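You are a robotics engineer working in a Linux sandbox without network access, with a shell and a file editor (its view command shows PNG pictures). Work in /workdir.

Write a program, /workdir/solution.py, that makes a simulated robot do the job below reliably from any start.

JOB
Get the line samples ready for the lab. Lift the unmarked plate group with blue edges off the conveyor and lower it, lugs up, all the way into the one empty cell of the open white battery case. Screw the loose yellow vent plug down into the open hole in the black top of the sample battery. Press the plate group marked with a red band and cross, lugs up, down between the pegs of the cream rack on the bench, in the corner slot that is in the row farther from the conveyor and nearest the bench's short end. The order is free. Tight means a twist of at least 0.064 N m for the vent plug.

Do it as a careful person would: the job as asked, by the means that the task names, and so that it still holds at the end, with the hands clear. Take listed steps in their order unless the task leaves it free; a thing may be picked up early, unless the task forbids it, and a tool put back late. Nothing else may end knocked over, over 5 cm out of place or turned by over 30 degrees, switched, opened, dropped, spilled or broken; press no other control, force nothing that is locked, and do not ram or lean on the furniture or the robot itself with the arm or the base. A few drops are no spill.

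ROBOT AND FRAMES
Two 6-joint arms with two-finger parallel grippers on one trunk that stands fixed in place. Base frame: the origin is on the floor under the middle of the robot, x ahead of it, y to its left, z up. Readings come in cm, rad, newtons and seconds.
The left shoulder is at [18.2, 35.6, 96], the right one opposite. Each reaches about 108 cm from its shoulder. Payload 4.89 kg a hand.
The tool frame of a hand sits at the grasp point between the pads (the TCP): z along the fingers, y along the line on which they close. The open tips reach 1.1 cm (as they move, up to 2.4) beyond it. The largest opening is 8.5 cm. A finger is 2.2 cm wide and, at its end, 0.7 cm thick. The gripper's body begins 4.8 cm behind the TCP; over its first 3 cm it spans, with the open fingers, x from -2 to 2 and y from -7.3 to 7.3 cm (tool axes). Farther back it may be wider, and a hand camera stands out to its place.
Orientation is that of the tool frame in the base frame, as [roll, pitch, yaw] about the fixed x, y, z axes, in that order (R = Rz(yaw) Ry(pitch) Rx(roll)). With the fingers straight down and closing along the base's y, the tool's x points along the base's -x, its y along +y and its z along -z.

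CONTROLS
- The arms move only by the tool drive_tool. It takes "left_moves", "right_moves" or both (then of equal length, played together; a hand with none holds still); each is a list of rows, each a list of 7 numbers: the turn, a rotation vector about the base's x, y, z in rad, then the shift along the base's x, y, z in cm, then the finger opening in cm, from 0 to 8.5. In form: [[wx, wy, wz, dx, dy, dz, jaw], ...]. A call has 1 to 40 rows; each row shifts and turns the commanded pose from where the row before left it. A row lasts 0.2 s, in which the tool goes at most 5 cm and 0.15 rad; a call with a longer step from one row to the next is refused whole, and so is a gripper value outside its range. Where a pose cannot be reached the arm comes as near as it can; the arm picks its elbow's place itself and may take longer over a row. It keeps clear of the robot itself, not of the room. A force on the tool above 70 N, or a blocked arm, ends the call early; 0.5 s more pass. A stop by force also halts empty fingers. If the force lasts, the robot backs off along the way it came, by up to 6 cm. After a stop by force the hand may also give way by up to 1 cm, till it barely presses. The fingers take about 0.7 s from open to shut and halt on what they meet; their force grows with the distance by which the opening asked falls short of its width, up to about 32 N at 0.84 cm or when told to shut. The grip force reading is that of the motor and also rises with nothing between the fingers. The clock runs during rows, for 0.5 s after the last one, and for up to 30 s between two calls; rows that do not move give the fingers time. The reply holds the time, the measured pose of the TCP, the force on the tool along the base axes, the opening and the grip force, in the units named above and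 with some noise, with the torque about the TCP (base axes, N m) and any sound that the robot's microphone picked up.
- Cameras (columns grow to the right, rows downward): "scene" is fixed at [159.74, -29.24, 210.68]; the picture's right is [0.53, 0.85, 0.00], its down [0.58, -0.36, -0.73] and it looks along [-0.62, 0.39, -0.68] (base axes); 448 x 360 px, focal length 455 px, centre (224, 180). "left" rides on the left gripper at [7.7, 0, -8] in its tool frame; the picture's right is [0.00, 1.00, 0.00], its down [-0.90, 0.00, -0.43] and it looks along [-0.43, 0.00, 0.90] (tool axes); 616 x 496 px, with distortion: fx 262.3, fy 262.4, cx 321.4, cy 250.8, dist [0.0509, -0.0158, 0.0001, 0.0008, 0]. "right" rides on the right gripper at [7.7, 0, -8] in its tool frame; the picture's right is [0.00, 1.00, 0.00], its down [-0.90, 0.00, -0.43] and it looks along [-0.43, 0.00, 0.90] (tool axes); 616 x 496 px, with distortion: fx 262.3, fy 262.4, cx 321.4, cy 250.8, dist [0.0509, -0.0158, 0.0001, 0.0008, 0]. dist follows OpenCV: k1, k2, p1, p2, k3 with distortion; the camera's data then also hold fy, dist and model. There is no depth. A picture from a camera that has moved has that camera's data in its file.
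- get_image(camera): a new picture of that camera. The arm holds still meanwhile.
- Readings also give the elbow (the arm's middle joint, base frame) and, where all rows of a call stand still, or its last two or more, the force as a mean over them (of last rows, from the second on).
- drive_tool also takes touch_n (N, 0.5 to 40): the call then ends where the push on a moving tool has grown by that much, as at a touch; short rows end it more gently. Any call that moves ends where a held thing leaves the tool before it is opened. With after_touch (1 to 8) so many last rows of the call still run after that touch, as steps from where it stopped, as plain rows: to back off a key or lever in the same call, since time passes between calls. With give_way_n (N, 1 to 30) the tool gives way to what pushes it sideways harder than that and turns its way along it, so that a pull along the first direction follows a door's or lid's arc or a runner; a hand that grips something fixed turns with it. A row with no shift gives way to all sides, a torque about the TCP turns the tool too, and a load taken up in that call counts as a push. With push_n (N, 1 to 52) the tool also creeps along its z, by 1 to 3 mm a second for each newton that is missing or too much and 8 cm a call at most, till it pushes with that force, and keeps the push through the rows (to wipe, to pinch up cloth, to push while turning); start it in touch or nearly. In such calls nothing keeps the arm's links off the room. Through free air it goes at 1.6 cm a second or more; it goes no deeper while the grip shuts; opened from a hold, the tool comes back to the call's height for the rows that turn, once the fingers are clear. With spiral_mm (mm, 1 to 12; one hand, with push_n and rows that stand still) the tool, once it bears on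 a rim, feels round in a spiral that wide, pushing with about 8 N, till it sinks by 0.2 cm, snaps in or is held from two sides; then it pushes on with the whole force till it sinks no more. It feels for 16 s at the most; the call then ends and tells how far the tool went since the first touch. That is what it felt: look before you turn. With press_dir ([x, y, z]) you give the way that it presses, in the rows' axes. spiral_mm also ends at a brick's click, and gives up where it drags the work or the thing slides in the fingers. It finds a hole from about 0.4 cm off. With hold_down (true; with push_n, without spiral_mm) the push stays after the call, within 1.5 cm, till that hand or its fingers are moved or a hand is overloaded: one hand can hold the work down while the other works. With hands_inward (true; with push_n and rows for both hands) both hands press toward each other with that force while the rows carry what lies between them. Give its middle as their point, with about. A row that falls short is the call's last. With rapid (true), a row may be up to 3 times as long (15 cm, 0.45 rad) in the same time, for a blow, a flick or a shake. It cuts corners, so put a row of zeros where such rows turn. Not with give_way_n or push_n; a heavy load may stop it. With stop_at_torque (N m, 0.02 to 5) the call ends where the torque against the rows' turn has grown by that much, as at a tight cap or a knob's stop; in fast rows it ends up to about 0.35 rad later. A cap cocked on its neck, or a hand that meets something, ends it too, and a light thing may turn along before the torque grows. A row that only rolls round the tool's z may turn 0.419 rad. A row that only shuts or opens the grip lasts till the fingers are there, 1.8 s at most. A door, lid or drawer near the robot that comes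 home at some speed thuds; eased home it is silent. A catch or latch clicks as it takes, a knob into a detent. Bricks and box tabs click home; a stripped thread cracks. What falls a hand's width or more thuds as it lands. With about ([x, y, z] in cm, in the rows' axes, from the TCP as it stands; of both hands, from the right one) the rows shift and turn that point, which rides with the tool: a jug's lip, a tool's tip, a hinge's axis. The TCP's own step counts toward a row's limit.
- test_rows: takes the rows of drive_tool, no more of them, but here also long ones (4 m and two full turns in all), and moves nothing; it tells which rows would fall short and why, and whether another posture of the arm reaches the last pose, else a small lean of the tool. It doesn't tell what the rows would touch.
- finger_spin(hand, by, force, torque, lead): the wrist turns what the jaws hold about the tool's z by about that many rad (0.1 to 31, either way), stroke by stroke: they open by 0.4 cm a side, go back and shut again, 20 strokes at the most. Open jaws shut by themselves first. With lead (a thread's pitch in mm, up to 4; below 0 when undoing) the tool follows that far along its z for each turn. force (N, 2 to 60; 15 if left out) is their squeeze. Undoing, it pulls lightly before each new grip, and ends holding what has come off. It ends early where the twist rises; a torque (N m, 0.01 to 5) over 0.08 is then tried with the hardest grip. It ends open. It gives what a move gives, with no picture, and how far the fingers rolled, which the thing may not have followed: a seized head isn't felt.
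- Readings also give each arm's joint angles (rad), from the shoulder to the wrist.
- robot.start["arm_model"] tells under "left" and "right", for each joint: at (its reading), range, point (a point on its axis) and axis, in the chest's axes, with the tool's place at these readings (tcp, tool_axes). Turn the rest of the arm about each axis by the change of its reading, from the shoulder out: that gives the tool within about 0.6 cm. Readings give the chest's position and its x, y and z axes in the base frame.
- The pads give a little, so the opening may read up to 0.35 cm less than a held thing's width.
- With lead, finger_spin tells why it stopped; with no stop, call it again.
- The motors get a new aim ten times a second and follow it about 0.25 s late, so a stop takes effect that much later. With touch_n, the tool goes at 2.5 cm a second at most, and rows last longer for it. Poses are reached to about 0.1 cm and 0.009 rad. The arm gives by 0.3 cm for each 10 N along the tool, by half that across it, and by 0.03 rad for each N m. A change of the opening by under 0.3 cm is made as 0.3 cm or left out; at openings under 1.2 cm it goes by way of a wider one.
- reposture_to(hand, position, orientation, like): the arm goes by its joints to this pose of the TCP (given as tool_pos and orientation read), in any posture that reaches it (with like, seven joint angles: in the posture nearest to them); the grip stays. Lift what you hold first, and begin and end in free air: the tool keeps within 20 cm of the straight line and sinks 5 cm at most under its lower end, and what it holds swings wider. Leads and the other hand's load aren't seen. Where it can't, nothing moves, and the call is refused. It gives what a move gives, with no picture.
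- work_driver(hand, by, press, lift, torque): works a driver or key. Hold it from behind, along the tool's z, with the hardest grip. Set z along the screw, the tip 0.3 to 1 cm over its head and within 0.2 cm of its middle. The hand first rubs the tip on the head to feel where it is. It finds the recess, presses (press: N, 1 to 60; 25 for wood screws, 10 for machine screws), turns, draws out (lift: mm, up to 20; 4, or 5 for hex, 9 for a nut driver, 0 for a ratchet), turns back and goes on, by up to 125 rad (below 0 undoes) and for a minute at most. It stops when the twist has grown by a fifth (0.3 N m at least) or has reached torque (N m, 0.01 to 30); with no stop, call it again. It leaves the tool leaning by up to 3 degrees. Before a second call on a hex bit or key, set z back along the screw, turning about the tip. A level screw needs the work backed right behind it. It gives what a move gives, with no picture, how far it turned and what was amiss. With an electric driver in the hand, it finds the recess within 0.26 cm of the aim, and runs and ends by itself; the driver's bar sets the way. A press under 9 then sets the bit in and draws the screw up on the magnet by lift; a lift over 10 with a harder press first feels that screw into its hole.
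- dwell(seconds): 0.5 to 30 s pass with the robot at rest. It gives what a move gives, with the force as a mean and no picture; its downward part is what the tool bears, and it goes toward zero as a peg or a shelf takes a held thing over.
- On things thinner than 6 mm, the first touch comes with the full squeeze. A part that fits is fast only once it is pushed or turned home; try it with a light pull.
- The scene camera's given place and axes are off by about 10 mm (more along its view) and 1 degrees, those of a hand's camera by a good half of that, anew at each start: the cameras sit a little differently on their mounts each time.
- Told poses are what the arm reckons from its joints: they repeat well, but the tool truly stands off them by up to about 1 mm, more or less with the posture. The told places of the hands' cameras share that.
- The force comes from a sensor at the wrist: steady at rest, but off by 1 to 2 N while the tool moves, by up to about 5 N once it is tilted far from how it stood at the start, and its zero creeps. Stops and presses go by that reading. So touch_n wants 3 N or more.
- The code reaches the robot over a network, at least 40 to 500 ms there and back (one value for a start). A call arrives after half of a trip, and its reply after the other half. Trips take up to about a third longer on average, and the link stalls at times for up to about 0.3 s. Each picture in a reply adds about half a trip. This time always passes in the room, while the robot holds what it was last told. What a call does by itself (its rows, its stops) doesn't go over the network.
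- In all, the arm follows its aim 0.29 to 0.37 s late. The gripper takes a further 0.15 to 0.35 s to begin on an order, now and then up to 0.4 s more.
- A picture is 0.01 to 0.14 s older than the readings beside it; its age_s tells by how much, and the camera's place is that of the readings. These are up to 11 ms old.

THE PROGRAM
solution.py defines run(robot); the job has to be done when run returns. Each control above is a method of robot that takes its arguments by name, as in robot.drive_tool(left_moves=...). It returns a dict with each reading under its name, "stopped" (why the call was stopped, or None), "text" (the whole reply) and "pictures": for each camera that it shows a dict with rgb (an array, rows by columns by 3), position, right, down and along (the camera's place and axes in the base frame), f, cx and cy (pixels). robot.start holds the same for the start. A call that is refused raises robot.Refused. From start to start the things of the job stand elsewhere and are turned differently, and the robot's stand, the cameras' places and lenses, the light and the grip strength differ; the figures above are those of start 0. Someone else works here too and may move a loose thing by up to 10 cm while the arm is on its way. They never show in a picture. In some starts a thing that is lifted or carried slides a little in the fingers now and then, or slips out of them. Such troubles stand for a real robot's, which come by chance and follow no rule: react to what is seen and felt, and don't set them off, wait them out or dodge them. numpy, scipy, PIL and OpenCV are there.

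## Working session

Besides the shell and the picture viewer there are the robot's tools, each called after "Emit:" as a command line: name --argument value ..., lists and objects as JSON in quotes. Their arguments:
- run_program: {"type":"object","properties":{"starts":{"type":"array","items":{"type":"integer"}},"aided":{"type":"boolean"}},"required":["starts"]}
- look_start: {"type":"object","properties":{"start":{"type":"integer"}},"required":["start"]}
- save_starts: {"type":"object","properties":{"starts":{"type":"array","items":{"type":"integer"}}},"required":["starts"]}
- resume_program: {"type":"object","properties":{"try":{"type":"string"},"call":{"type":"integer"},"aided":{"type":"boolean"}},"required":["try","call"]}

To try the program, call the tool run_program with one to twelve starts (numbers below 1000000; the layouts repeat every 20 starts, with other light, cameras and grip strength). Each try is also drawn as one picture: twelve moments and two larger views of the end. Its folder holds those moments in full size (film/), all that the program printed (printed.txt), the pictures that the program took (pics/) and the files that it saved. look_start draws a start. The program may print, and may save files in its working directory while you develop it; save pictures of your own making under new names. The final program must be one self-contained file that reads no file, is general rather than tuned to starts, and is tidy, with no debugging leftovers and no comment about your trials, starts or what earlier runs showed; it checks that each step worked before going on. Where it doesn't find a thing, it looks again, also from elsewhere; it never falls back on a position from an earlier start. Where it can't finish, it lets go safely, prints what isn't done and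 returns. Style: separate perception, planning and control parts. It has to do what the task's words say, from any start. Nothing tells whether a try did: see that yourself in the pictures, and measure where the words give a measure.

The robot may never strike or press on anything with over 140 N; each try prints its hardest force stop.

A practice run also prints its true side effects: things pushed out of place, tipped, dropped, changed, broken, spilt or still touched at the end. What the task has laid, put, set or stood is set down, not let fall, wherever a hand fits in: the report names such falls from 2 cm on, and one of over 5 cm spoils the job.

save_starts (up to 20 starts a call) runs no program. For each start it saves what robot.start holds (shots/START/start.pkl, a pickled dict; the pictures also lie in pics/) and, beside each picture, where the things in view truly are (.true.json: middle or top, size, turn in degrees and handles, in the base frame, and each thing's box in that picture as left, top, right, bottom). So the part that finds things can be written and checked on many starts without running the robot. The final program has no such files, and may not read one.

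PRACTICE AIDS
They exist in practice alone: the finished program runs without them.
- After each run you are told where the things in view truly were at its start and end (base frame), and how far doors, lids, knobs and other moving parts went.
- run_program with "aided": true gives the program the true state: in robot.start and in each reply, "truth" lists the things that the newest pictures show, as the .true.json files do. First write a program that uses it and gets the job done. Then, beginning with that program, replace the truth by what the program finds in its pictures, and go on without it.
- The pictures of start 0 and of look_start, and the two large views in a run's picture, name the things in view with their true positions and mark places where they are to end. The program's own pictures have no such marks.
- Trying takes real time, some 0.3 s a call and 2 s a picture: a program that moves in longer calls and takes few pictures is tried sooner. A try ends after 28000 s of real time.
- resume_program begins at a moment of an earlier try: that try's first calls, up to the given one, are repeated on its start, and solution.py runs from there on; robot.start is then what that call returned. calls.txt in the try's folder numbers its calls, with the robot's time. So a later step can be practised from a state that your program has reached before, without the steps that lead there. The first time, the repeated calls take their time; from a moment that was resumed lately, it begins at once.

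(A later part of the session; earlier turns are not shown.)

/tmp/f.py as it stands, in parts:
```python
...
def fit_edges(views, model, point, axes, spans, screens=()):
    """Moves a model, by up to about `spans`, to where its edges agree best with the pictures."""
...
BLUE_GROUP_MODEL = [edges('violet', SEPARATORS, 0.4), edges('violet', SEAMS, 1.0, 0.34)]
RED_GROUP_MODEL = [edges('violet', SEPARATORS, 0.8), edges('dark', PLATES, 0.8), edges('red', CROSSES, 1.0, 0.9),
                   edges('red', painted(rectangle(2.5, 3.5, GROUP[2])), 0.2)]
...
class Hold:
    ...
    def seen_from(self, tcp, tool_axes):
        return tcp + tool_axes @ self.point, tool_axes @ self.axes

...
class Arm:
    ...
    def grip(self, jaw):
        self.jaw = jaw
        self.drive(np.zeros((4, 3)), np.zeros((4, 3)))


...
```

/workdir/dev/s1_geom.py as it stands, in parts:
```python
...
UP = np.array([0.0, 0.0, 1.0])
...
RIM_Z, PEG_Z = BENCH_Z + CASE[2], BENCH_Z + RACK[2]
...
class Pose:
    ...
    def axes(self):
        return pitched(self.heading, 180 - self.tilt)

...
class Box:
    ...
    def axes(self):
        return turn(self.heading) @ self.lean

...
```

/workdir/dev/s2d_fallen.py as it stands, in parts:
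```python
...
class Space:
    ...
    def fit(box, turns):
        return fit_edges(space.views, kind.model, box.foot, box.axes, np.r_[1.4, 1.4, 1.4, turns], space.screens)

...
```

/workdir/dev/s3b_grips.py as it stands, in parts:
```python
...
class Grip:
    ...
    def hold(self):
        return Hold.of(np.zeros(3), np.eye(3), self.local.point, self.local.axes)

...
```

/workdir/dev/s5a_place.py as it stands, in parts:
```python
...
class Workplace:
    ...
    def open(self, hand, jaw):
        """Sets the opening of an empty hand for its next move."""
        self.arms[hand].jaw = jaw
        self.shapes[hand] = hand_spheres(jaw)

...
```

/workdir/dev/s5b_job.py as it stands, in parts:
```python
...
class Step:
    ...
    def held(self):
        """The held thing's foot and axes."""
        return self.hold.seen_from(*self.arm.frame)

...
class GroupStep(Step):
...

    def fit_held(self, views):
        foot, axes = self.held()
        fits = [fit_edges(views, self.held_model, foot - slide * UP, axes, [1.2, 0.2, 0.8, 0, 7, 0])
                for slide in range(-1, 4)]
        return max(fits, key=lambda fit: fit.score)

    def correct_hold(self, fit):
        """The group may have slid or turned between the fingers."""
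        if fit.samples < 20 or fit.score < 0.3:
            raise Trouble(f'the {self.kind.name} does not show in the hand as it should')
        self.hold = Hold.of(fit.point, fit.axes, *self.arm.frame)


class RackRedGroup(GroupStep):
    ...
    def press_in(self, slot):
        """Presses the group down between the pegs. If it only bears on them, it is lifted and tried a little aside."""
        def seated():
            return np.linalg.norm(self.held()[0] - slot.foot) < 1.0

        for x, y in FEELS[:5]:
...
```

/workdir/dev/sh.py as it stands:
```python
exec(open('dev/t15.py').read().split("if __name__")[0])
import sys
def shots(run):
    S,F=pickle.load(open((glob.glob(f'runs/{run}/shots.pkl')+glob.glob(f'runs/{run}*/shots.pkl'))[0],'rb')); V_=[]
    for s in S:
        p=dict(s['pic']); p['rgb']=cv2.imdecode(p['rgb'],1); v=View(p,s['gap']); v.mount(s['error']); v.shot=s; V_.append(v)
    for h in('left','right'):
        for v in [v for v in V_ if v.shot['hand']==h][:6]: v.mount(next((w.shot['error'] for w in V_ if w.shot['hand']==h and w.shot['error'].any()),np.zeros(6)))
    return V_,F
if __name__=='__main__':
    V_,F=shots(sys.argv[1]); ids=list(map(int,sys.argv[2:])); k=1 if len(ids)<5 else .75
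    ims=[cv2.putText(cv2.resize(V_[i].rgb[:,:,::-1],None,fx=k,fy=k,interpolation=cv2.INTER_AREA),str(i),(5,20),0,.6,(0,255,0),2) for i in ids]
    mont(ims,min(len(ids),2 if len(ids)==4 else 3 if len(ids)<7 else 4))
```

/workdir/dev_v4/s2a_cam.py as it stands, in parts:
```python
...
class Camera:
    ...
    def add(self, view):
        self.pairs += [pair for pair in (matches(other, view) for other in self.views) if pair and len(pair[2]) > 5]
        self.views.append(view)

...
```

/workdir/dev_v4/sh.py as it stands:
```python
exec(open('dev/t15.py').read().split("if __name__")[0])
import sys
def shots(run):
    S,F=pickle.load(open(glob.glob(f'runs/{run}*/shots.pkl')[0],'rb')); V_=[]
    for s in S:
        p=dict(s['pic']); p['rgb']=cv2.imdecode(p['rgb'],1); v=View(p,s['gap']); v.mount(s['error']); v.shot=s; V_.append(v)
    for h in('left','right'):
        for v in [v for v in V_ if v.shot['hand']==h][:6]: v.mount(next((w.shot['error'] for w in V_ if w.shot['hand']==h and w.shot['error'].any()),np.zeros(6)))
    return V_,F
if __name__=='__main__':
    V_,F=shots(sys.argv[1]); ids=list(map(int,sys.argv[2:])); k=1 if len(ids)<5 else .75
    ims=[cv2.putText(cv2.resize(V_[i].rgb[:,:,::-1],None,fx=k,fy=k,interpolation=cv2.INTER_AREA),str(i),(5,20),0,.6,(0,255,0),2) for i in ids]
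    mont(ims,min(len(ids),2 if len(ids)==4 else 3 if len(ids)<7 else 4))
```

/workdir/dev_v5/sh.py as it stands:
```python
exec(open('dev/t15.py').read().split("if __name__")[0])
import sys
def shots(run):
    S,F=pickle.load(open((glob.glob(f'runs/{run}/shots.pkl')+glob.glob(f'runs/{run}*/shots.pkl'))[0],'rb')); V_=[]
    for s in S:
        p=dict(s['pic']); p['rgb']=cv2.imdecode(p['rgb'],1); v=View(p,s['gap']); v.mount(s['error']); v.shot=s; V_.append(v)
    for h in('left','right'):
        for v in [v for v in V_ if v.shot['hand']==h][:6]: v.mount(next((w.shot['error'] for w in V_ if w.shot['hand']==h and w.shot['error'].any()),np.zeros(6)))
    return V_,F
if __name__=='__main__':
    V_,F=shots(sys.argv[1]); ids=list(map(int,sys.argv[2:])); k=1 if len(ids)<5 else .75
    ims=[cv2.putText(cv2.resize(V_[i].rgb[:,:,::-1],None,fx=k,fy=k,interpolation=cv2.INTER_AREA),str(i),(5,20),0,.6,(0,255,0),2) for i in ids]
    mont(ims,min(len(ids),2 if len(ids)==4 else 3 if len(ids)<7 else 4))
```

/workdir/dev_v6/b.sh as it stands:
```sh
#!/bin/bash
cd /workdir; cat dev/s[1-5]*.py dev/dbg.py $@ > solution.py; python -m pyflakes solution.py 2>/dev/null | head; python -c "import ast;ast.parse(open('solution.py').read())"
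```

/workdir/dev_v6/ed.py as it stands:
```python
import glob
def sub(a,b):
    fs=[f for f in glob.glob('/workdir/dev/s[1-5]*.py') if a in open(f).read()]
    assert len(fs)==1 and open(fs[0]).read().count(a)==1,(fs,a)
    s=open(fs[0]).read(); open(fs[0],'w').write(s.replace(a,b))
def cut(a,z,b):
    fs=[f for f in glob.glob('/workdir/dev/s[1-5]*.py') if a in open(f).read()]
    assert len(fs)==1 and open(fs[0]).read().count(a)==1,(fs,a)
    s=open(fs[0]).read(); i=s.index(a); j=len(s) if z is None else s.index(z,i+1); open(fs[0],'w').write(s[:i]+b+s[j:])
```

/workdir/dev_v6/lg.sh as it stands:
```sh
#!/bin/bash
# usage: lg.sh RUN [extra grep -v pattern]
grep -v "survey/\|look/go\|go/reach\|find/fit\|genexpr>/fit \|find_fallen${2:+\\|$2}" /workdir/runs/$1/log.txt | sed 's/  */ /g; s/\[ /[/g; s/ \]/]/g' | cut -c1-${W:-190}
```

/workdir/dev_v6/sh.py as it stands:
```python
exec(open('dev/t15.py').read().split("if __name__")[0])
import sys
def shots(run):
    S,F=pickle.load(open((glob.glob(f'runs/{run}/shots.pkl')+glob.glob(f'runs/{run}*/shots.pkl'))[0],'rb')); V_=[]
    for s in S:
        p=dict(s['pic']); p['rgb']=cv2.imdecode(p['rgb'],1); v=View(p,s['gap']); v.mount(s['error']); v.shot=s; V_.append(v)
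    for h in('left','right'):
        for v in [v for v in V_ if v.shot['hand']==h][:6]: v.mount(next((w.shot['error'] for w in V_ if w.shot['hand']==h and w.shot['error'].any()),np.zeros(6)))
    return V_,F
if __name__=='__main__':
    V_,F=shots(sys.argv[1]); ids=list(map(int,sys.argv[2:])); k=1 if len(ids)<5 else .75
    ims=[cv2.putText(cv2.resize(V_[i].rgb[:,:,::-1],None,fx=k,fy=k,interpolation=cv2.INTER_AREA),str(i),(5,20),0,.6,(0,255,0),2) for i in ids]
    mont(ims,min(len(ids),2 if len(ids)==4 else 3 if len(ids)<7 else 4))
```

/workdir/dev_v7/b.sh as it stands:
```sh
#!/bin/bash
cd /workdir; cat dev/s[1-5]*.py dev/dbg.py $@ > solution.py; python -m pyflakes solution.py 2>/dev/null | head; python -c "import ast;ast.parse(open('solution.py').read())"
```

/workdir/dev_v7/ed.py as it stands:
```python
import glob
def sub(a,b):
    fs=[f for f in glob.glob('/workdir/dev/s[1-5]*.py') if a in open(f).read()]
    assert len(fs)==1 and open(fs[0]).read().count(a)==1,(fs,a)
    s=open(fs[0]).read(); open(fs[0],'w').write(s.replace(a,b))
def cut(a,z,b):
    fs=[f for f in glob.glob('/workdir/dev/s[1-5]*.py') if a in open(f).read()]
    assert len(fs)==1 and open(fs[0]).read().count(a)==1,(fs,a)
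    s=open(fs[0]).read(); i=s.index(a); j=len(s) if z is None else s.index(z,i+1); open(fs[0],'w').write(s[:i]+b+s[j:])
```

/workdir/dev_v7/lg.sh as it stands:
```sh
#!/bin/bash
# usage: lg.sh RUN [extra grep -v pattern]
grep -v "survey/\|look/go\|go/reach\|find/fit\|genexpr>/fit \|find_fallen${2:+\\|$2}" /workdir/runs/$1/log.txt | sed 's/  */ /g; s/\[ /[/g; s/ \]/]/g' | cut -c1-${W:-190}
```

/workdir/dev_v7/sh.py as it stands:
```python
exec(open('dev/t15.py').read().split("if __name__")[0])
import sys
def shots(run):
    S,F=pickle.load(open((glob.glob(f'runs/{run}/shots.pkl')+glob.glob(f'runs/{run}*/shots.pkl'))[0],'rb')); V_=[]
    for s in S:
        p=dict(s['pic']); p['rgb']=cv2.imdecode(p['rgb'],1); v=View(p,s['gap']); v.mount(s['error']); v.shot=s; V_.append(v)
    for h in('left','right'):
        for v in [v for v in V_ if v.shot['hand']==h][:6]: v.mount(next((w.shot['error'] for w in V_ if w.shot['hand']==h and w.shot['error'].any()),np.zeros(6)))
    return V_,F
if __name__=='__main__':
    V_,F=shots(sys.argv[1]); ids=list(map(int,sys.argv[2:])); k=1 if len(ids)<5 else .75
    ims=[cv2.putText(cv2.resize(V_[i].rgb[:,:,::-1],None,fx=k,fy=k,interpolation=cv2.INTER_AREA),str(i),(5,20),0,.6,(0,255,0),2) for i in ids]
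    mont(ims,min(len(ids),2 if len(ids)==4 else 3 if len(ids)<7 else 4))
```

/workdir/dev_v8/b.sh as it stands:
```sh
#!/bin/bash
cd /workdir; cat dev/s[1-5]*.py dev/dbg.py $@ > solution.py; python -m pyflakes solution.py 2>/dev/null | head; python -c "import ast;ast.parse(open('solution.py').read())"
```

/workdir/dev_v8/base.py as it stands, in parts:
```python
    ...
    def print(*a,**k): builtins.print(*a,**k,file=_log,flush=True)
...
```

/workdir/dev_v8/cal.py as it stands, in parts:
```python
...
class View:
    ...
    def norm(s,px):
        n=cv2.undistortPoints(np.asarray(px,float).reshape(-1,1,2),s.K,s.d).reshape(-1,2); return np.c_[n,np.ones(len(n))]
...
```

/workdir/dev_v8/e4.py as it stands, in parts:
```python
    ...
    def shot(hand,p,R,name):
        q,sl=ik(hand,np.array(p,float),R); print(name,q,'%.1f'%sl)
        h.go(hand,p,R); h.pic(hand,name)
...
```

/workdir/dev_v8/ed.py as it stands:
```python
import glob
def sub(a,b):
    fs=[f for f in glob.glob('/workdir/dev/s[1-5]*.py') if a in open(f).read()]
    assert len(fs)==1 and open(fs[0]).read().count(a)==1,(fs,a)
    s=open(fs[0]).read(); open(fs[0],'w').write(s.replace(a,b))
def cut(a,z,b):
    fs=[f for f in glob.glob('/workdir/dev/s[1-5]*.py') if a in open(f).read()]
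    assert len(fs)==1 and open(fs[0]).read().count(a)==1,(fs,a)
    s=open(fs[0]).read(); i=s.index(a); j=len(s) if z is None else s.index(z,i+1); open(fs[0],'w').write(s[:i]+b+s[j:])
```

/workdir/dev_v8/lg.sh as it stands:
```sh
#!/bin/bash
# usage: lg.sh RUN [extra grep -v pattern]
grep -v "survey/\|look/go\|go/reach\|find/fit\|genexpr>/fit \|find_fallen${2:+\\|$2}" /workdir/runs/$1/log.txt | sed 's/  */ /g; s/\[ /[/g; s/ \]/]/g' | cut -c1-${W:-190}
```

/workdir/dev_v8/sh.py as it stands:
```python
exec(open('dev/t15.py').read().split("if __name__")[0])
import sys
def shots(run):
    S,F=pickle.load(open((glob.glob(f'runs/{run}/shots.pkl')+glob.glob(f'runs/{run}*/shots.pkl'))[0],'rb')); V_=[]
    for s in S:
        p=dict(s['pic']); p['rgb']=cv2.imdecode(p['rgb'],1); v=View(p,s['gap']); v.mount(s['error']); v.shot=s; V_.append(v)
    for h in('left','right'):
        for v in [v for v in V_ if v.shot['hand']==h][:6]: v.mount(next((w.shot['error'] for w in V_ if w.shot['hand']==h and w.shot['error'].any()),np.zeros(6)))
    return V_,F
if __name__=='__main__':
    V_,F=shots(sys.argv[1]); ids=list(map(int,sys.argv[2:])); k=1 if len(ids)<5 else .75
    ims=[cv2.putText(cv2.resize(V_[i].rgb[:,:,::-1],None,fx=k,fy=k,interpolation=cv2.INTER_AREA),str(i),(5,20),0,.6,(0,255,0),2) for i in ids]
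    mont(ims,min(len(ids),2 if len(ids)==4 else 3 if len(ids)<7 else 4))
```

View /workdir/v/a.png

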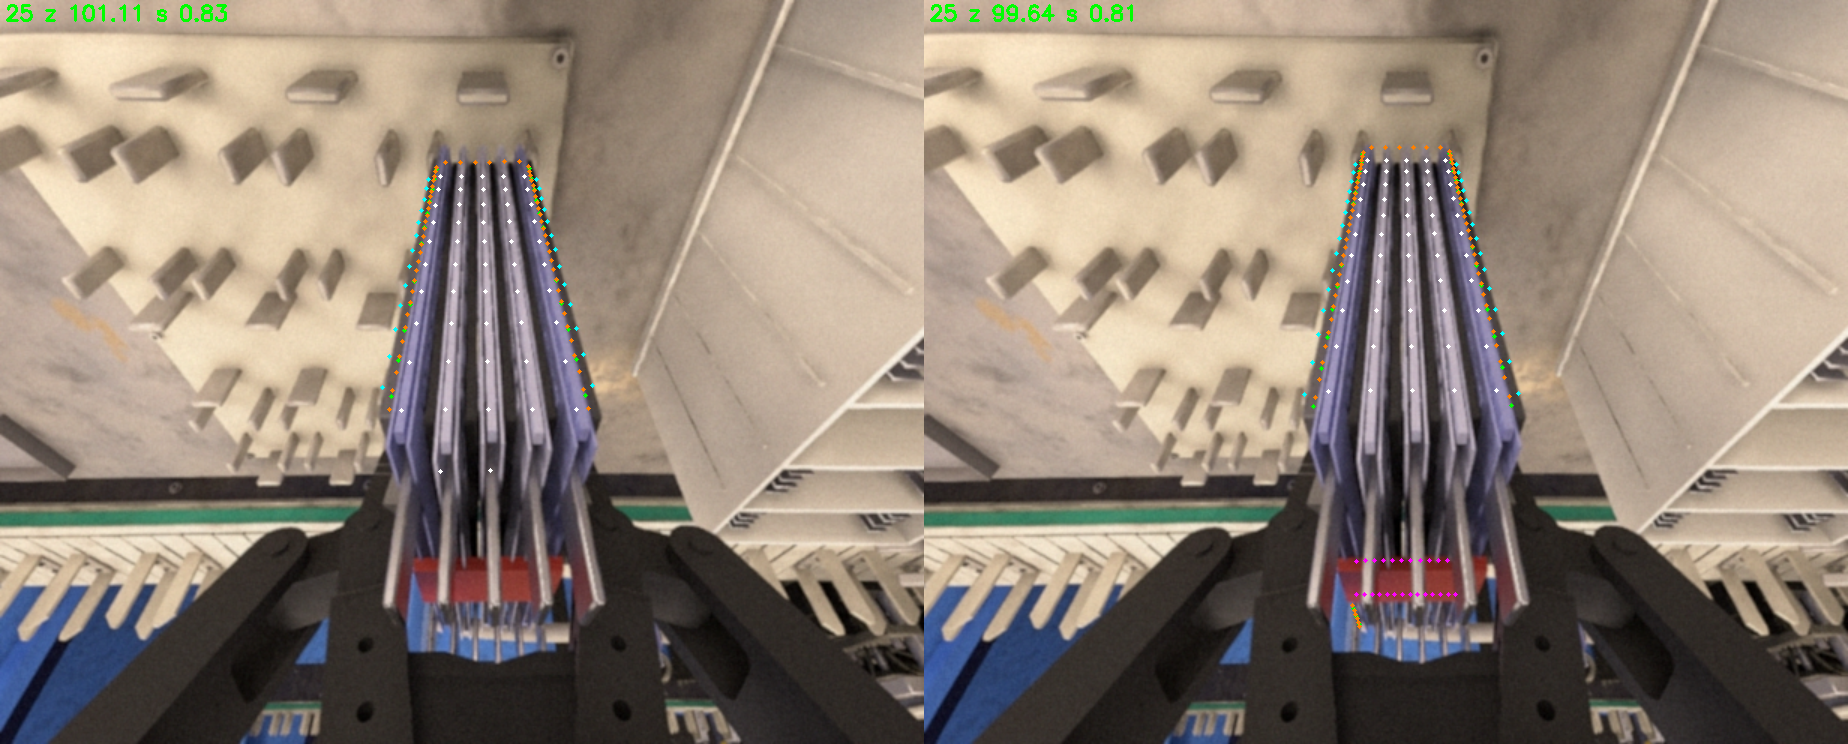

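```bash
cd /workdir; cat > dev/t45.py <<'EOF'
exec(open("dev/sh.py").read().rsplit("if __name__",1)[0])
from multiprocessing import Pool
def one(run):
    out=[]
    try: V_,F=shots(run)
    except Exception as e: return out
    seen=set()
    for f in F:
        if 'fit_held' not in f['who'] or tuple(f['views']) in seen: continue
        seen.add(tuple(f['views'])); vs=[V_[i] for i in f['views']]
        red=vs[-1].shot['hand']=='right'; M=RED_GROUP_MODEL+BLUE_GROUP_MODEL if red else BLUE_GROUP_MODEL
        T=[t for v in vs for t in v.shot['truth'] if t['name']==('red-crossed plate group' if red else 'plate group')]
        if not T: continue
        fits=[fit_edges(vs,M,f['point']-s*UP,f['axes'],[1.2,.2,.8,0,7,0]) for s in range(-1,5)]
        c=np.array(T[-1]['centre']); err=lambda g:(g.point+g.axes[:,2]*7.55-c)@g.axes
        slid=f['point'][2]+7.55-c[2]
        a=max(fits[1:5],key=lambda g:g.score); b=max(fits[1:],key=lambda g:(g.score-.5)*g.samples); d=max(fits,key=lambda g:(g.score-.5)*g.samples); e=max(fits[1:],key=lambda g:(g.score-.3)*g.samples)
        out.append('%s %s n%d slid %.1f tilt %d | %s %.2f/%d | %.2f | %.2f | %.2f'%(run,'red' if red else 'blu',len(vs),slid,T[-1]['tilt'],err(a),a.score,a.samples,err(b)[2],err(d)[2],err(e)[2]))
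    return out
runs=sorted(r.split('/')[1] for r in glob.glob('runs/0[23]*/shots.pkl'))
with Pool(8) as p:
    R=[l for o in p.map(one,runs) for l in o]
print('\n'.join(sorted(R,key=lambda l:l.split()[1:3])))
EOF
nproc; timeout 550 python dev/t45.py
```

```text
2
029_start44 blu n3 slid 0.0 tilt 0 | [-0.02  0.01 -0.23] 0.69/325 | -0.23 | -0.23 | -0.23
029_start55 blu n3 slid 0.7 tilt 0 | [ 0.01 -0.05 -0.23] 0.72/339 | -0.23 | -0.23 | -0.23
029_start64 blu n3 slid 0.6 tilt 8 | [ 0.05 -0.02 -0.19] 0.71/318 | -0.19 | -0.19 | -0.19
029_start75 blu n3 slid 0.3 tilt 0 | [-0.07  0.01 -0.4 ] 0.66/324 | -0.40 | -0.40 | -0.40
032_start84 blu n3 slid -0.0 tilt 0 | [ 0.02  0.08 -0.31] 0.64/322 | -0.31 | -0.31 | -0.31
032_start87 blu n3 slid 1.3 tilt 1 | [-0.05 -0.05 -0.27] 0.65/339 | -0.27 | -0.27 | -0.27
032_start89 blu n3 slid 0.0 tilt 0 | [ 0.01  0.08 -0.23] 0.70/367 | -0.23 | -0.23 | -0.23
032_start92 blu n3 slid 0.4 tilt 0 | [-0.02 -0.04 -0.37] 0.65/358 | -0.37 | -0.37 | -0.37
032_start95 blu n3 slid -0.0 tilt 0 | [-0.03 -0.06 -0.28] 0.69/340 | -0.28 | -0.28 | -0.28
032_start98 blu n3 slid 0.1 tilt 0 | [ 0.02  0.01 -0.32] 0.70/351 | -0.32 | -0.32 | -0.32
037_start102 blu n3 slid 0.6 tilt 0 | [ 0.08  0.   -0.31] 0.71/375 | -0.31 | -0.31 | -0.31
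037_start107 blu n3 slid 1.9 tilt 0 | [-0.   -0.12 -0.39] 0.69/318 | -0.39 | -0.39 | -0.39
037_start109 blu n3 slid 0.2 tilt 1 | [-0.01 -0.05 -0.21] 0.71/363 | -0.21 | -0.21 | -0.21
029_start44 red n1 slid 0.5 tilt 3 | [ 0.23 -0.02  0.19] 0.86/22 | 0.19 | 0.19 | 0.19
029_start55 red n1 slid -0.0 tilt 1 | [ 0.69 -0.13 -0.44] 0.89/10 | -0.44 | 0.89 | -0.44
029_start55 red n1 slid 0.2 tilt 0 | [ 0.13 -0.09  0.47] 0.85/10 | 0.40 | 0.40 | 0.40
029_start64 red n1 slid 3.3 tilt 0 | [-0.18  0.01  0.27] 0.64/63 | 0.27 | 0.27 | 0.27
029_start75 red n1 slid 0.0 tilt 0 | [0.39 0.08 0.16] 0.91/11 | 0.16 | 0.16 | 0.16
030_start0 red n1 slid -0.2 tilt 1 | [ 0.27  0.18 -0.16] 0.68/47 | -0.16 | -0.16 | -0.16
030_start13 red n1 slid 0.1 tilt 1 | [ 0.03 -0.07 -0.15] 0.70/215 | -0.15 | -0.11 | -0.15
030_start3 red n1 slid 0.2 tilt 1 | [0.01 0.17 0.16] 0.75/212 | 0.16 | 0.16 | 0.16
030_start6 red n1 slid -0.2 tilt 1 | [ 0.03 -0.08 -0.06] 0.78/207 | -0.06 | -0.06 | -0.06
031_start2 red n1 slid 0.2 tilt 3 | [ 0.16  0.   -0.29] 0.77/192 | -0.29 | -0.29 | -0.29
031_start7 red n1 slid -0.1 tilt 0 | [ 0.01 -0.04 -0.16] 0.85/195 | -0.16 | -0.16 | -0.16
032_start84 red n1 slid -0.0 tilt 0 | [-0.31  0.08  0.52] 0.81/24 | 0.52 | 0.52 | -0.63
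032_start87 red n1 slid 0.0 tilt 0 | [ 0.08  0.09 -0.08] 0.85/179 | -0.08 | -0.11 | -0.11
032_start89 red n1 slid 0.1 tilt 0 | [ 0.03 -0.02 -0.03] 0.83/185 | -0.03 | -0.03 | -0.03
032_start89 red n1 slid 0.1 tilt 0 | [ 0.05 -0.11 -0.08] 0.72/183 | -0.08 | -0.08 | -0.08
032_start92 red n1 slid 2.7 tilt 0 | [-0.1  -0.01 -0.16] 0.76/224 | -0.16 | -0.16 | -0.16
032_start95 red n1 slid -0.0 tilt 1 | [-0.39 -0.01  0.15] 0.89/27 | 0.15 | 0.15 | 0.01
035_start98 red n1 slid 3.5 tilt 0 | [-0.   -0.02  0.15] 0.72/186 | 0.15 | 0.15 | 0.15
037_start102 red n1 slid 0.2 tilt 0 | [-0.17 -0.16  0.14] 0.76/224 | 0.14 | 0.14 | 0.14
037_start107 red n1 slid -0.1 tilt 0 | [-0.04  0.09 -0.29] 0.76/204 | -0.29 | -0.29 | -0.29
037_start109 red n1 slid 0.7 tilt 2 | [ 0.05 -0.04  0.06] 0.84/212 | 0.06 | 0.06 | 0.06
037_start109 red n1 slid 4.2 tilt 38 | [-1.34 -0.06  4.11] 0.35/158 | 4.11 | 5.25 | 0.96
037_start109 red n1 slid 0.5 tilt 2 | [ 0.04 -0.01  0.05] 0.83/210 | 0.05 | 0.05 | 0.05
029_start44 red n3 slid 0.5 tilt 3 | [ 0.03 -0.05 -0.19] 0.45/513 | -0.19 | -0.19 | -0.19
029_start55 red n3 slid -0.1 tilt 1 | [-0.02  0.11 -0.04] 0.44/614 | -0.04 | -0.01 | -0.04
029_start55 red n3 slid 0.1 tilt 0 | [-0.01  0.01  0.21] 0.44/619 | 0.21 | 0.21 | 0.21
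029_start64 red n3 slid 3.3 tilt 0 | [-0.06  0.06  0.03] 0.42/623 | 0.03 | 0.03 | 0.03
029_start75 red n3 slid 0.0 tilt 0 | [-0.1   0.12 -0.02] 0.42/613 | -0.02 | -0.02 | -0.02
030_start0 red n3 slid -0.2 tilt 1 | [-0.01  0.25 -0.14] 0.45/679 | -0.14 | -0.11 | -0.14
032_start84 red n3 slid -0.0 tilt 0 | [-0.04 -0.05  0.29] 0.42/599 | 0.29 | 0.29 | 0.29
032_start95 red n3 slid -0.0 tilt 1 | [0.   0.05 0.1 ] 0.49/631 | 0.10 | 0.13 | 0.10
037_start109 red n3 slid 4.2 tilt 41 | [-2.44  0.01  0.3 ] 0.15/883 | 4.42 | 4.36 | 0.30
```

```bash
cd /workdir; cat > /tmp/e.py <<'EOF'
exec(open('/workdir/dev/ed.py').read())
cut('    def fit_held(self, views):','    def correct_hold','''    def fit_held(self, views):
        """Of the heights that the group may have slid to, the one at which most of its edges agree."""
        foot, axes = self.grip.hold.seen_from(*self.arm.frame)
        fits = [fit_edges(views, self.held_model, foot - slide * UP, axes, [1.2, 0.2, 0.8, 0, 7, 0])
                for slide in range(5)]
        return max(fits, key=lambda fit: (fit.score - 0.3) * fit.samples)

''')
sub('''        def seated():
            return np.linalg.norm(self.held()[0] - slot.foot) < 1.0
''','''        def seated():
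            return self.held()[0][2] < (slot.foot[2] + PEG_Z) / 2 - 0.2
''')
EOF
python /tmp/e.py; W=170 dev/lg.sh 038_start116 | sed -n '/find_slot\|screw\/grip/,$p' | grep -v "screw" | head -90
```

```text
#66 177 r let_go/let_go/grip [92.88 -43.32 110.54] -38/15.2 F [0.5 0.5 1.1] T [-0.04 0.1 -0.02] g 3.72 0.1 
#67 178 r let_go/back_off/move [92.91 -43.3 114.57] -38/15.3 F [0.9 0.4 0.2] T [-0.05 0.11 -0.03] g 3.72 0.1 
 fit refit/fit [18, 19] [87.36 -33.11 90.] 129.3 pitch -0.0 moved [-0.02 -0. 0.] 0.67/0.65/378 
 fit refit/fit [20, 21] [97.79 -1.93 90.] 45.4 pitch -0.0 moved [-0.08 0.06 0.] 0.52/0.37/277 
 fit refit/fit [22, 23] [48.41 3.31 90.] 45.1 pitch -0.0 moved [-0.02 -0.02 0.] 0.74/0.66/275 
 fit confirm/fit [24] [48.41 3.34 90.] 45.3 pitch -0.0 moved [0.02 0.02 0.] 0.70/0.60/136 
#82 207 r take/meets/shift [48.68 3.53 101.] 45/19.5 F [0.5 0.7 2.] T [-0.18 0.14 0.02] g 7.01 0.0 {'touch_n': 6} 
#83 209 r work/take/grip [48.68 3.54 101.01] 45/19.7 F [0.9 1.2 1.3] T [0.09 -0.29 0.] g 3.89 23.4 
#84 212 r work/lift/move [48.61 3.46 107.73] 45/20.2 F [-0.1 0.5 1.4] T [-0.12 0.04 -0.03] g 0.0 2.1 stopped in row 8 (right hand): the held thing left the tool; the comm
PRINT Trying to press the red-marked plate group into the rack: the right hand stopped in row 8 (right hand): the held thing left the tool; the commanded pose is now the 
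#85 213 r recover/grip [48.62 3.46 107.73] 45/20.2 F [-0.3 0.6 1.5] T [-0.14 0.01 -0.04] g 0.0 17.7 
#86 216 r recover/let_go/grip [48.62 3.46 107.73] 45/20.2 F [-0.3 0.5 1.2] T [-0.11 0.01 -0.04] g 7.03 0.0 
#87 218 r recover/move [48.63 3.46 114.7] 45/20.2 F [-0.1 0.9 1.6] T [-0.17 0.06 -0.03] g 7.03 0.1 
 fit refit/fit [30, 31] [48.4 3.25 89.9] 45.5 pitch 0.2 moved [-0.04 0. -0.] 0.74/0.66/276 
 fit confirm/fit [32] [48.45 3.25 89.83] 45.1 pitch -0.0 moved [0.04 -0.04 -0.07] 0.69/0.62/136 
#104 274 r take/meets/shift [48.66 3.5 100.8] 46/19.9 F [0.2 0.7 2.] T [-0.17 0.11 0.01] g 7.03 0.0 {'touch_n': 6} 
#105 277 r work/take/grip [48.68 3.47 100.81] 46/19.9 F [-0.3 -1.1 2.5] T [0.12 -0.14 -0.02] g 4.03 22.9 
#106 280 r work/lift/move [48.65 3.59 110.71] 46/20.0 F [-0.1 -0.3 -11.3] T [0.03 -0.01 0.01] g 4.03 23.1 
PRINT Trying to press the red-marked plate group into the rack: the right hand stopped in row 12 (right hand): the held thing left the tool; the commanded pose is now the
#108 285 r recover/grip [76.52 -7.46 111.02] 45/20.3 F [-0.7 1.5 1.8] T [-0.19 -0.16 -0.07] g 1.27 24.3 
PRINT Trying to put the red-marked plate group back: the right hand stopped in row 6 (right hand): the held thing left the tool; the commanded pose is now the measured on
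#110 290 r recover/let_go/grip [64.28 -2.7 110.84] 45/20.0 F [0.1 0.4 1.9] T [-0.13 0.11 0.01] g 7.08 0.0 
#111 292 r recover/move [64.29 -2.71 117.89] 45/20.2 F [0.1 0.3 1.4] T [-0.09 0.08 -0.01] g 7.08 0.0 
 fit refit/fit [44, 45] [71.96 -7.18 91.9] -39.1 pitch -2.6 moved [-0. 0.07 0.06] 0.60/0.52/246 
 fit confirm/fit [46] [71.98 -7.34 91.96] -39.2 pitch -0.4 moved [0.12 0.05 0.11] 0.72/0.66/109 
#141 398 r take/meets/shift [64.96 -22.65 92.89] -129/-45.4 F [-0.7 0.8 2.8] T [-0.33 0.13 -0.07] g 3.0 0.1 {'touch_n': 6} 
#142 400 r shift/take/grip [64.97 -22.67 92.89] -129/-45.4 F [0. 0. 2.9] T [-0.35 0.21 -0.04] g 1.2 23.7 
#143 411 r prepare/shift/move [74.17 -10.33 107.1] -129/-0.0 F [1.6 -2.7 6.] T [-0.2 -0.02 -0.02] g 1.2 23.6 {'touch_n': 30} 
#144 414 r shift/let_go/grip [74.19 -10.32 107.1] -129/-0.1 F [-0.4 -0.4 1.] T [0.05 -0.06 -0.02] g 3.0 0.1 
#145 416 r let_go/back_off/move [74.16 -10.31 111.54] -129/-0.1 F [-0.6 -0.5 0.6] T [0.07 -0.09 -0.01] g 3.0 0.0 
 fit refit/fit [47, 48] [71.82 -6.21 89.92] -39.0 pitch 0.2 moved [-0.82 1.72 -0.09] 0.76/0.62/315 
 fit refit/fit [49, 50] [71.83 -6.28 90.] -38.9 pitch -0.0 moved [0. -0.02 0.] 0.78/0.64/271 
 fit confirm/fit [51] [71.89 -6.24 90.] -39.0 pitch -0.0 moved [0.02 0.07 0.] 0.70/0.64/136 
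#156 443 r take/meets/shift [72.03 -6.56 100.93] -39/19.9 F [0.2 1.2 1.3] T [-0.12 0.05 -0.01] g 6.96 0.0 {'touch_n': 6} 
#157 446 r work/take/grip [72.06 -6.47 100.97] -39/19.9 F [1.4 2.1 1.1] T [-0.15 0.17 -0.01] g 3.91 23.9 
#158 449 r work/lift/move [72.04 -6.46 110.57] -39/20.3 F [0.3 1.4 -10.7] T [-0.16 0.06 -0.04] g 3.91 23.1 
 fit measure_hold/fit_held [52] [82.54 -1.26 99.6] 45.4 pitch 0.5 moved [0.01 0.02 -1.] 0.70/0.56/211 
 fit measure_hold/fit_held [52] [82.54 -1.25 99.6] 45.4 pitch 0.5 moved [0. 0.02 0.] 0.70/0.56/212 
 fit measure_hold/fit_held [52] [82.55 -1.25 99.6] 45.4 pitch 0.5 moved [-0. 0.03 1.] 0.70/0.55/213 
 fit measure_hold/fit_held [52] [82.58 -1.16 97.07] 45.4 pitch -0.4 moved [0.09 0.06 -0.53] 0.61/0.00/202 
 fit measure_hold/fit_held [52] [82.55 -1.2 97.03] 45.4 pitch -0.1 moved [0.05 0.06 0.43] 0.59/0.00/202 
#161 456 r press_in/reach/move [82.78 -1.16 109.12] 45/20.5 F [-0.6 1.4 -9.7] T [-0.27 0.02 -0.05] g 3.91 23.8 
#162 460 r work/press_in/shift [82.72 -1.17 101.78] 45/20.3 F [0.3 1.6 -7.4] T [-0.09 0.01 0.] g 3.91 22.8 {'touch_n': 20} TOUCH
#163 463 r work/let_go/grip [82.73 -1.19 101.75] 45/20.4 F [-0.3 0.1 1.6] T [-0.09 0.03 0.01] g 6.0 0.1 
#164 465 r let_go/back_off/move [82.7 -1.19 109.8] 45/20.2 F [0.2 0.1 1.1] T [-0.07 0.09 0.03] g 6.0 0.1 
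 fit check [53, 54] [82.51 -1.28 90.64] 45.4 pitch -0.0 moved [-0.02 0.09 -0.16] 0.74/0.63/314 
 fit refit/fit [55, 56] [74.66 19.49 90.] 45.0 pitch -0.0 moved [0. 0.02 0.] 0.89/0.86/518 
 fit refit/fit [57, 58] [107.54 54.13 92.] 44.9 pitch -0.0 moved [-0.1 -0.02 0.] 0.83/0.83/298 
 fit confirm/fit [59] [107.45 54.13 92.] 45.4 pitch -0.0 moved [-0.06 0.07 0.] 0.85/0.82/96 
#180 495 l take/meets/shift [106.77 53.32 104.62] 45/50.2 F [-0.2 -3.2 -1.2] T [0.45 -0.1 0.23] g 7.03 0.0 {'touch_n': 6} 
#181 498 l work/take/grip [106.75 53.34 104.61] 45/50.2 F [0.3 -2.9 -0.7] T [0.41 -0.05 0.28] g 3.84 23.3 
#182 506 l work/lift/move [99.54 46.09 122.72] 45/49.9 F [0. -3.1 -14.5] T [0.54 -0.16 0.23] g 3.79 22.2 
 fit line_up/fit_held [60, 61, 62] [75.39 21.97 110.56] -45.1 pitch 2.9 moved [-1.16 -0. -0.62] 0.51/0.49/292 
 fit line_up/fit_held [60, 61, 62] [75.39 21.96 110.56] -45.1 pitch 2.9 moved [-1.2 -0.01 0.38] 0.50/0.48/292 
 fit line_up/fit_held [60, 61, 62] [75.27 22.06 108.1] -45.1 pitch 3.2 moved [-1.28 -0.02 -1.09] 0.66/0.65/296 
 fit line_up/fit_held [60, 61, 62] [75.27 22.06 108.1] -45.1 pitch 3.2 moved [-1.33 -0.02 -0.09] 0.66/0.65/296 
 fit line_up/fit_held [60, 61, 62] [75.29 22.06 108.1] -45.1 pitch 2.9 moved [-1.37 -0.01 0.91] 0.66/0.66/295 
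 fit confirm/fit [60, 61] [74.53 19.45 90.] 45.2 pitch -0.0 moved [-0.11 0.07 0.] 0.72/0.45/279 
#189 519 l enter/reach/move [75.69 21.53 122.8] -44/53.0 F [0.3 -0.5 -13.7] T [0.07 -0.16 0.1] g 3.79 22.2 
#190 522 l enter/meets/shift [75.68 21.49 120.31] -44/53.0 F [-0.1 -0.6 -12.7] T [0.16 -0.09 0.12] g 3.79 22.8 {'touch_n': 3.5} TOUCH
#191 524 l enter/meets/shift [75.73 21.5 118.74] -45/53.0 F [0.4 -1.1 -13.] T [0.21 -0.07 0.13] g 3.79 22.4 {'touch_n': 3.5} 
#192 529 l work/meets/shift [75.69 21.47 108.9] -45/53.0 F [0.3 -0.7 -13.4] T [0.12 -0.09 0.1] g 3.79 22.4 {'touch_n': 10} 
#194 535 r feel_top/meets/shift [78.77 17.47 111.68] 45/29.8 F [0.4 0.7 2.9] T [-0.22 0.12 0.] g 0.0 19.2 {'touch_n': 3} TOUCH
#195 537 r feel_top/meets/shift [78.73 17.53 111.52] 45/29.8 F [0. 1.1 2.] T [-0.25 0.14 -0.01] g 0.0 19.5 {'touch_n': 3} TOUCH
#196 538 r feel_top/meets/shift [78.7 17.48 111.26] 45/29.8 F [-0.8 0.4 3.2] T [-0.23 0.04 -0.03] g 0.0 20.2 {'touch_n': 3} TOUCH
#197 540 r feel_top/meets/shift [78.75 17.46 111.07] 45/29.8 F [0.5 0.5 3.6] T [-0.24 0.08 -0.03] g 0.0 19.4 {'touch_n': 3} TOUCH
#198 542 r feel_top/meets/shift [78.71 17.5 111.] 45/29.8 F [-1.2 0.6 3.8] T [-0.24 0.06 -0.03] g 0.0 19.6 {'touch_n': 3} TOUCH
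#199 543 r take_lug/feel_top/shift [78.69 17.49 113.49] 45/29.8 F [-0.2 0.8 1.8] T [-0.19 0.08 -0.05] g 0.0 19.0 
#200 545 r take_lug/reach/move [78.75 17.46 111.95] 45/30.2 F [-0.4 0.6 1.3] T [-0.16 0.04 0.01] g 3.0 0.1 
#201 547 r take_lug/meets/shift [78.65 17.46 109.87] 45/30.2 F [-0.2 1.1 2.9] T [-0.28 0.14 -0.03] g 3.0 0.1 {'touch_n': 5} 
#202 550 r hand_over/take_lug/grip [78.69 17.45 109.88] 45/30.2 F [0.3 -0.2 4.] T [-0.29 0.2 -0.02] g 1.2 23.7 
#203 552 l hand_over/let_go/grip [75.79 21.41 108.28] -45/51.6 F [0.4 -0.4 -1.4] T [0.01 -0.17 0.06] g 5.47 0.0 
#204 554 l let_go/back_off/move [71.31 25.8 113.3] -44/51.6 F [0.7 -0.4 -2.] T [-0.04 -0.19 0.04] g 5.47 0.0 
#205 556 r work/hand_over/shift [78.55 17.78 108.55] 45/30.0 F [-1. 2.3 -4.3] T [-0.41 0.07 0.05] g 1.2 23.8 
#206 558 r work/hand_over/shift [78.57 17.62 106.93] 45/30.6 F [2.2 1.2 6.3] T [-0.25 0.11 -0.11] g 1.2 23.7 {'touch_n': 14} 
#207 560 r hand_over/free_second_hand/grip [78.5 17.73 106.97] 45/30.5 F [-2.4 3.3 1.3] T [-0.25 0.13 -0.01] g 1.61 0.1 
#208 562 r hand_over/free_second_hand/shift [78.46 17.65 110.41] 45/30.5 F [0.3 1.1 1.5] T [-0.23 0.13 -0.03] g 1.68 0.0 
 fit refit/fit [63, 64] [74.66 19.46 90.] 44.9 pitch -0.0 moved [-0.02 -0.02 0.] 0.89/0.85/509 
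#217 590 r feel_top/meets/shift [78.95 17.41 108.06] 45/30.2 F [0. 1.5 3.1] T [-0.26 0.09 -0.02] g 0.0 19.4 {'touch_n': 10} TOUCH
#218 592 r feel_top/meets/shift [78.93 17.4 108.05] 45/30.7 F [-0.2 1.4 3.9] T [-0.28 0.12 -0.03] g 0.0 19.7 {'touch_n': 10} TOUCH
#219 593 r check/feel_top/shift [78.88 17.39 110.52] 45/30.1 F [-0.4 0.6 1.4] T [-0.15 0.04 -0.04] g 0.0 19.4 
PRINT The job is done.
```

View /workdir/runs/038_start116/film.png

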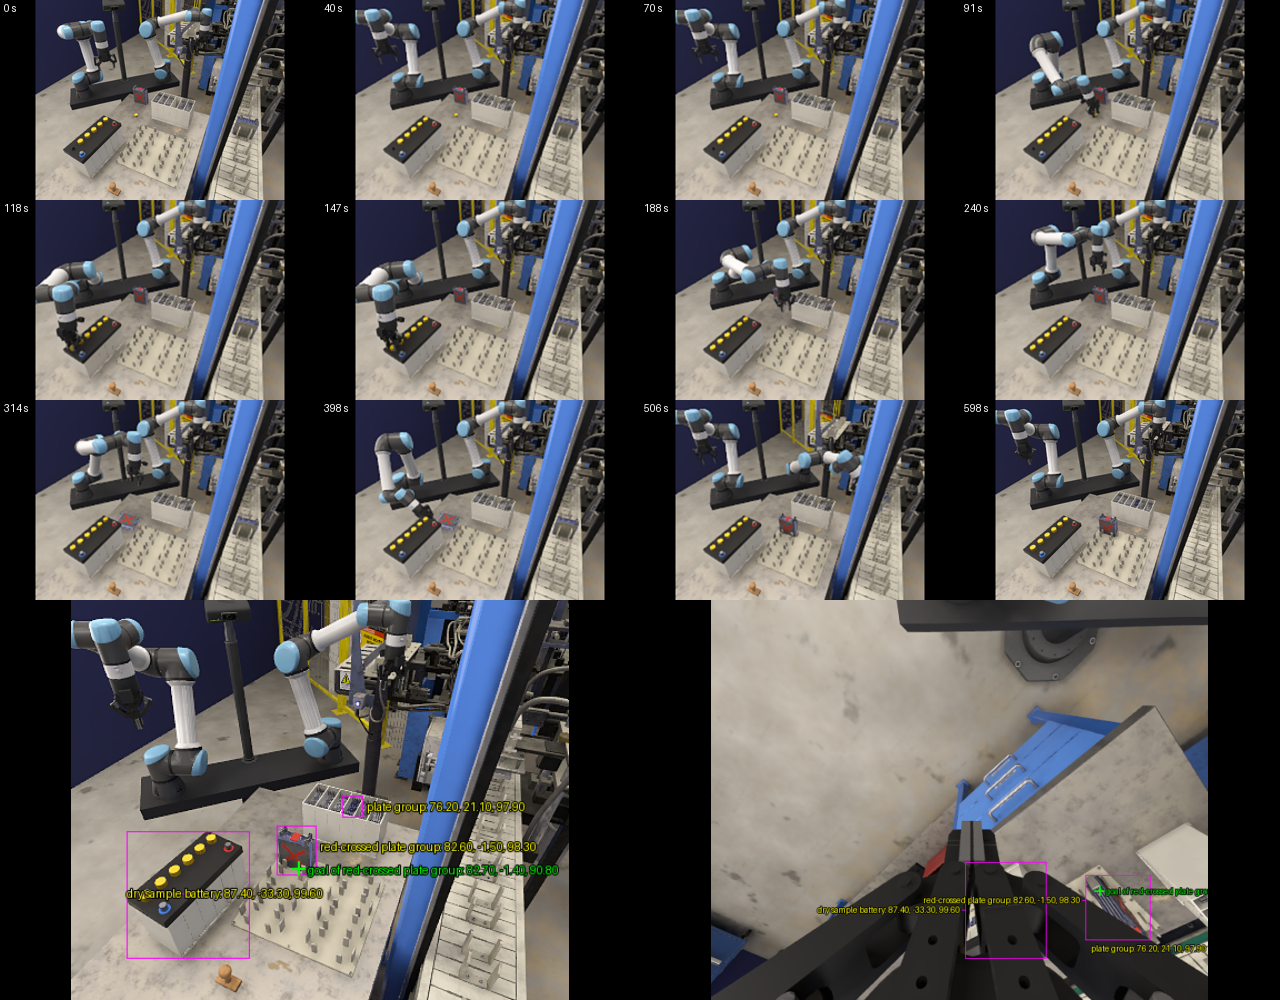

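```bash
cd /workdir; dev/b.sh; cat dev/s[1-5]*.py > /tmp/f.py; python dev/lint.py /tmp/f.py; cat runs/03[2-8]*/printed.txt | grep Trying | sed 's/row [0-9]*/row N/; s/[0-9]\.[0-9]/X/g' | sort | uniq -c | sort -rn | cut -c1-200
```

```text
undefined set()
2081 lines; over 120: 0 over 130: 0 max 120
     17 Trying to press the red-marked plate group into the rack: no grip reaches the red-marked plate group as it stands or lies.
     12 Trying to press the red-marked plate group into the rack: the right hand stopped in row N (right hand): the held thing left the tool; the commanded pose is now the measured one.
      6 Trying to screw the vent plug into the sample battery: the right hand stopped in row N (right hand): the held thing left the tool; the commanded pose is now the measured one.
      6 Trying to put the red-marked plate group back: the right hand stopped in row N (right hand): the held thing left the tool; the commanded pose is now the measured one.
      6 Trying to press the red-marked plate group into the rack: the red-marked plate group was not found.
      4 Trying to lower the blue-edged plate group into the case: the left hand stopped in row N (left hand): the held thing left the tool; the commanded pose is now the measured one.
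      3 Trying to press the red-marked plate group into the rack: the group does not go down between the pegs.
      2 Trying to press the red-marked plate group into the rack: the right hand fell X cm short of its aim.
      2 Trying to press the red-marked plate group into the rack: the fingers met something on their way to the red-marked plate group.
      1 Trying to screw the vent plug into the sample battery: no grip reaches the loose vent plug as it stands or lies.
      1 Trying to press the red-marked plate group into the rack: the red-marked plate group does not show in the hand as it should.
      1 Trying to press the red-marked plate group into the rack: the red-marked plate group does not go in.
      1 Trying to press the red-marked plate group into the rack: the group met a peg on its way to the slot.
      1 Trying to press the red-marked plate group into the rack: the group does not show at the bottom of its slot.
```

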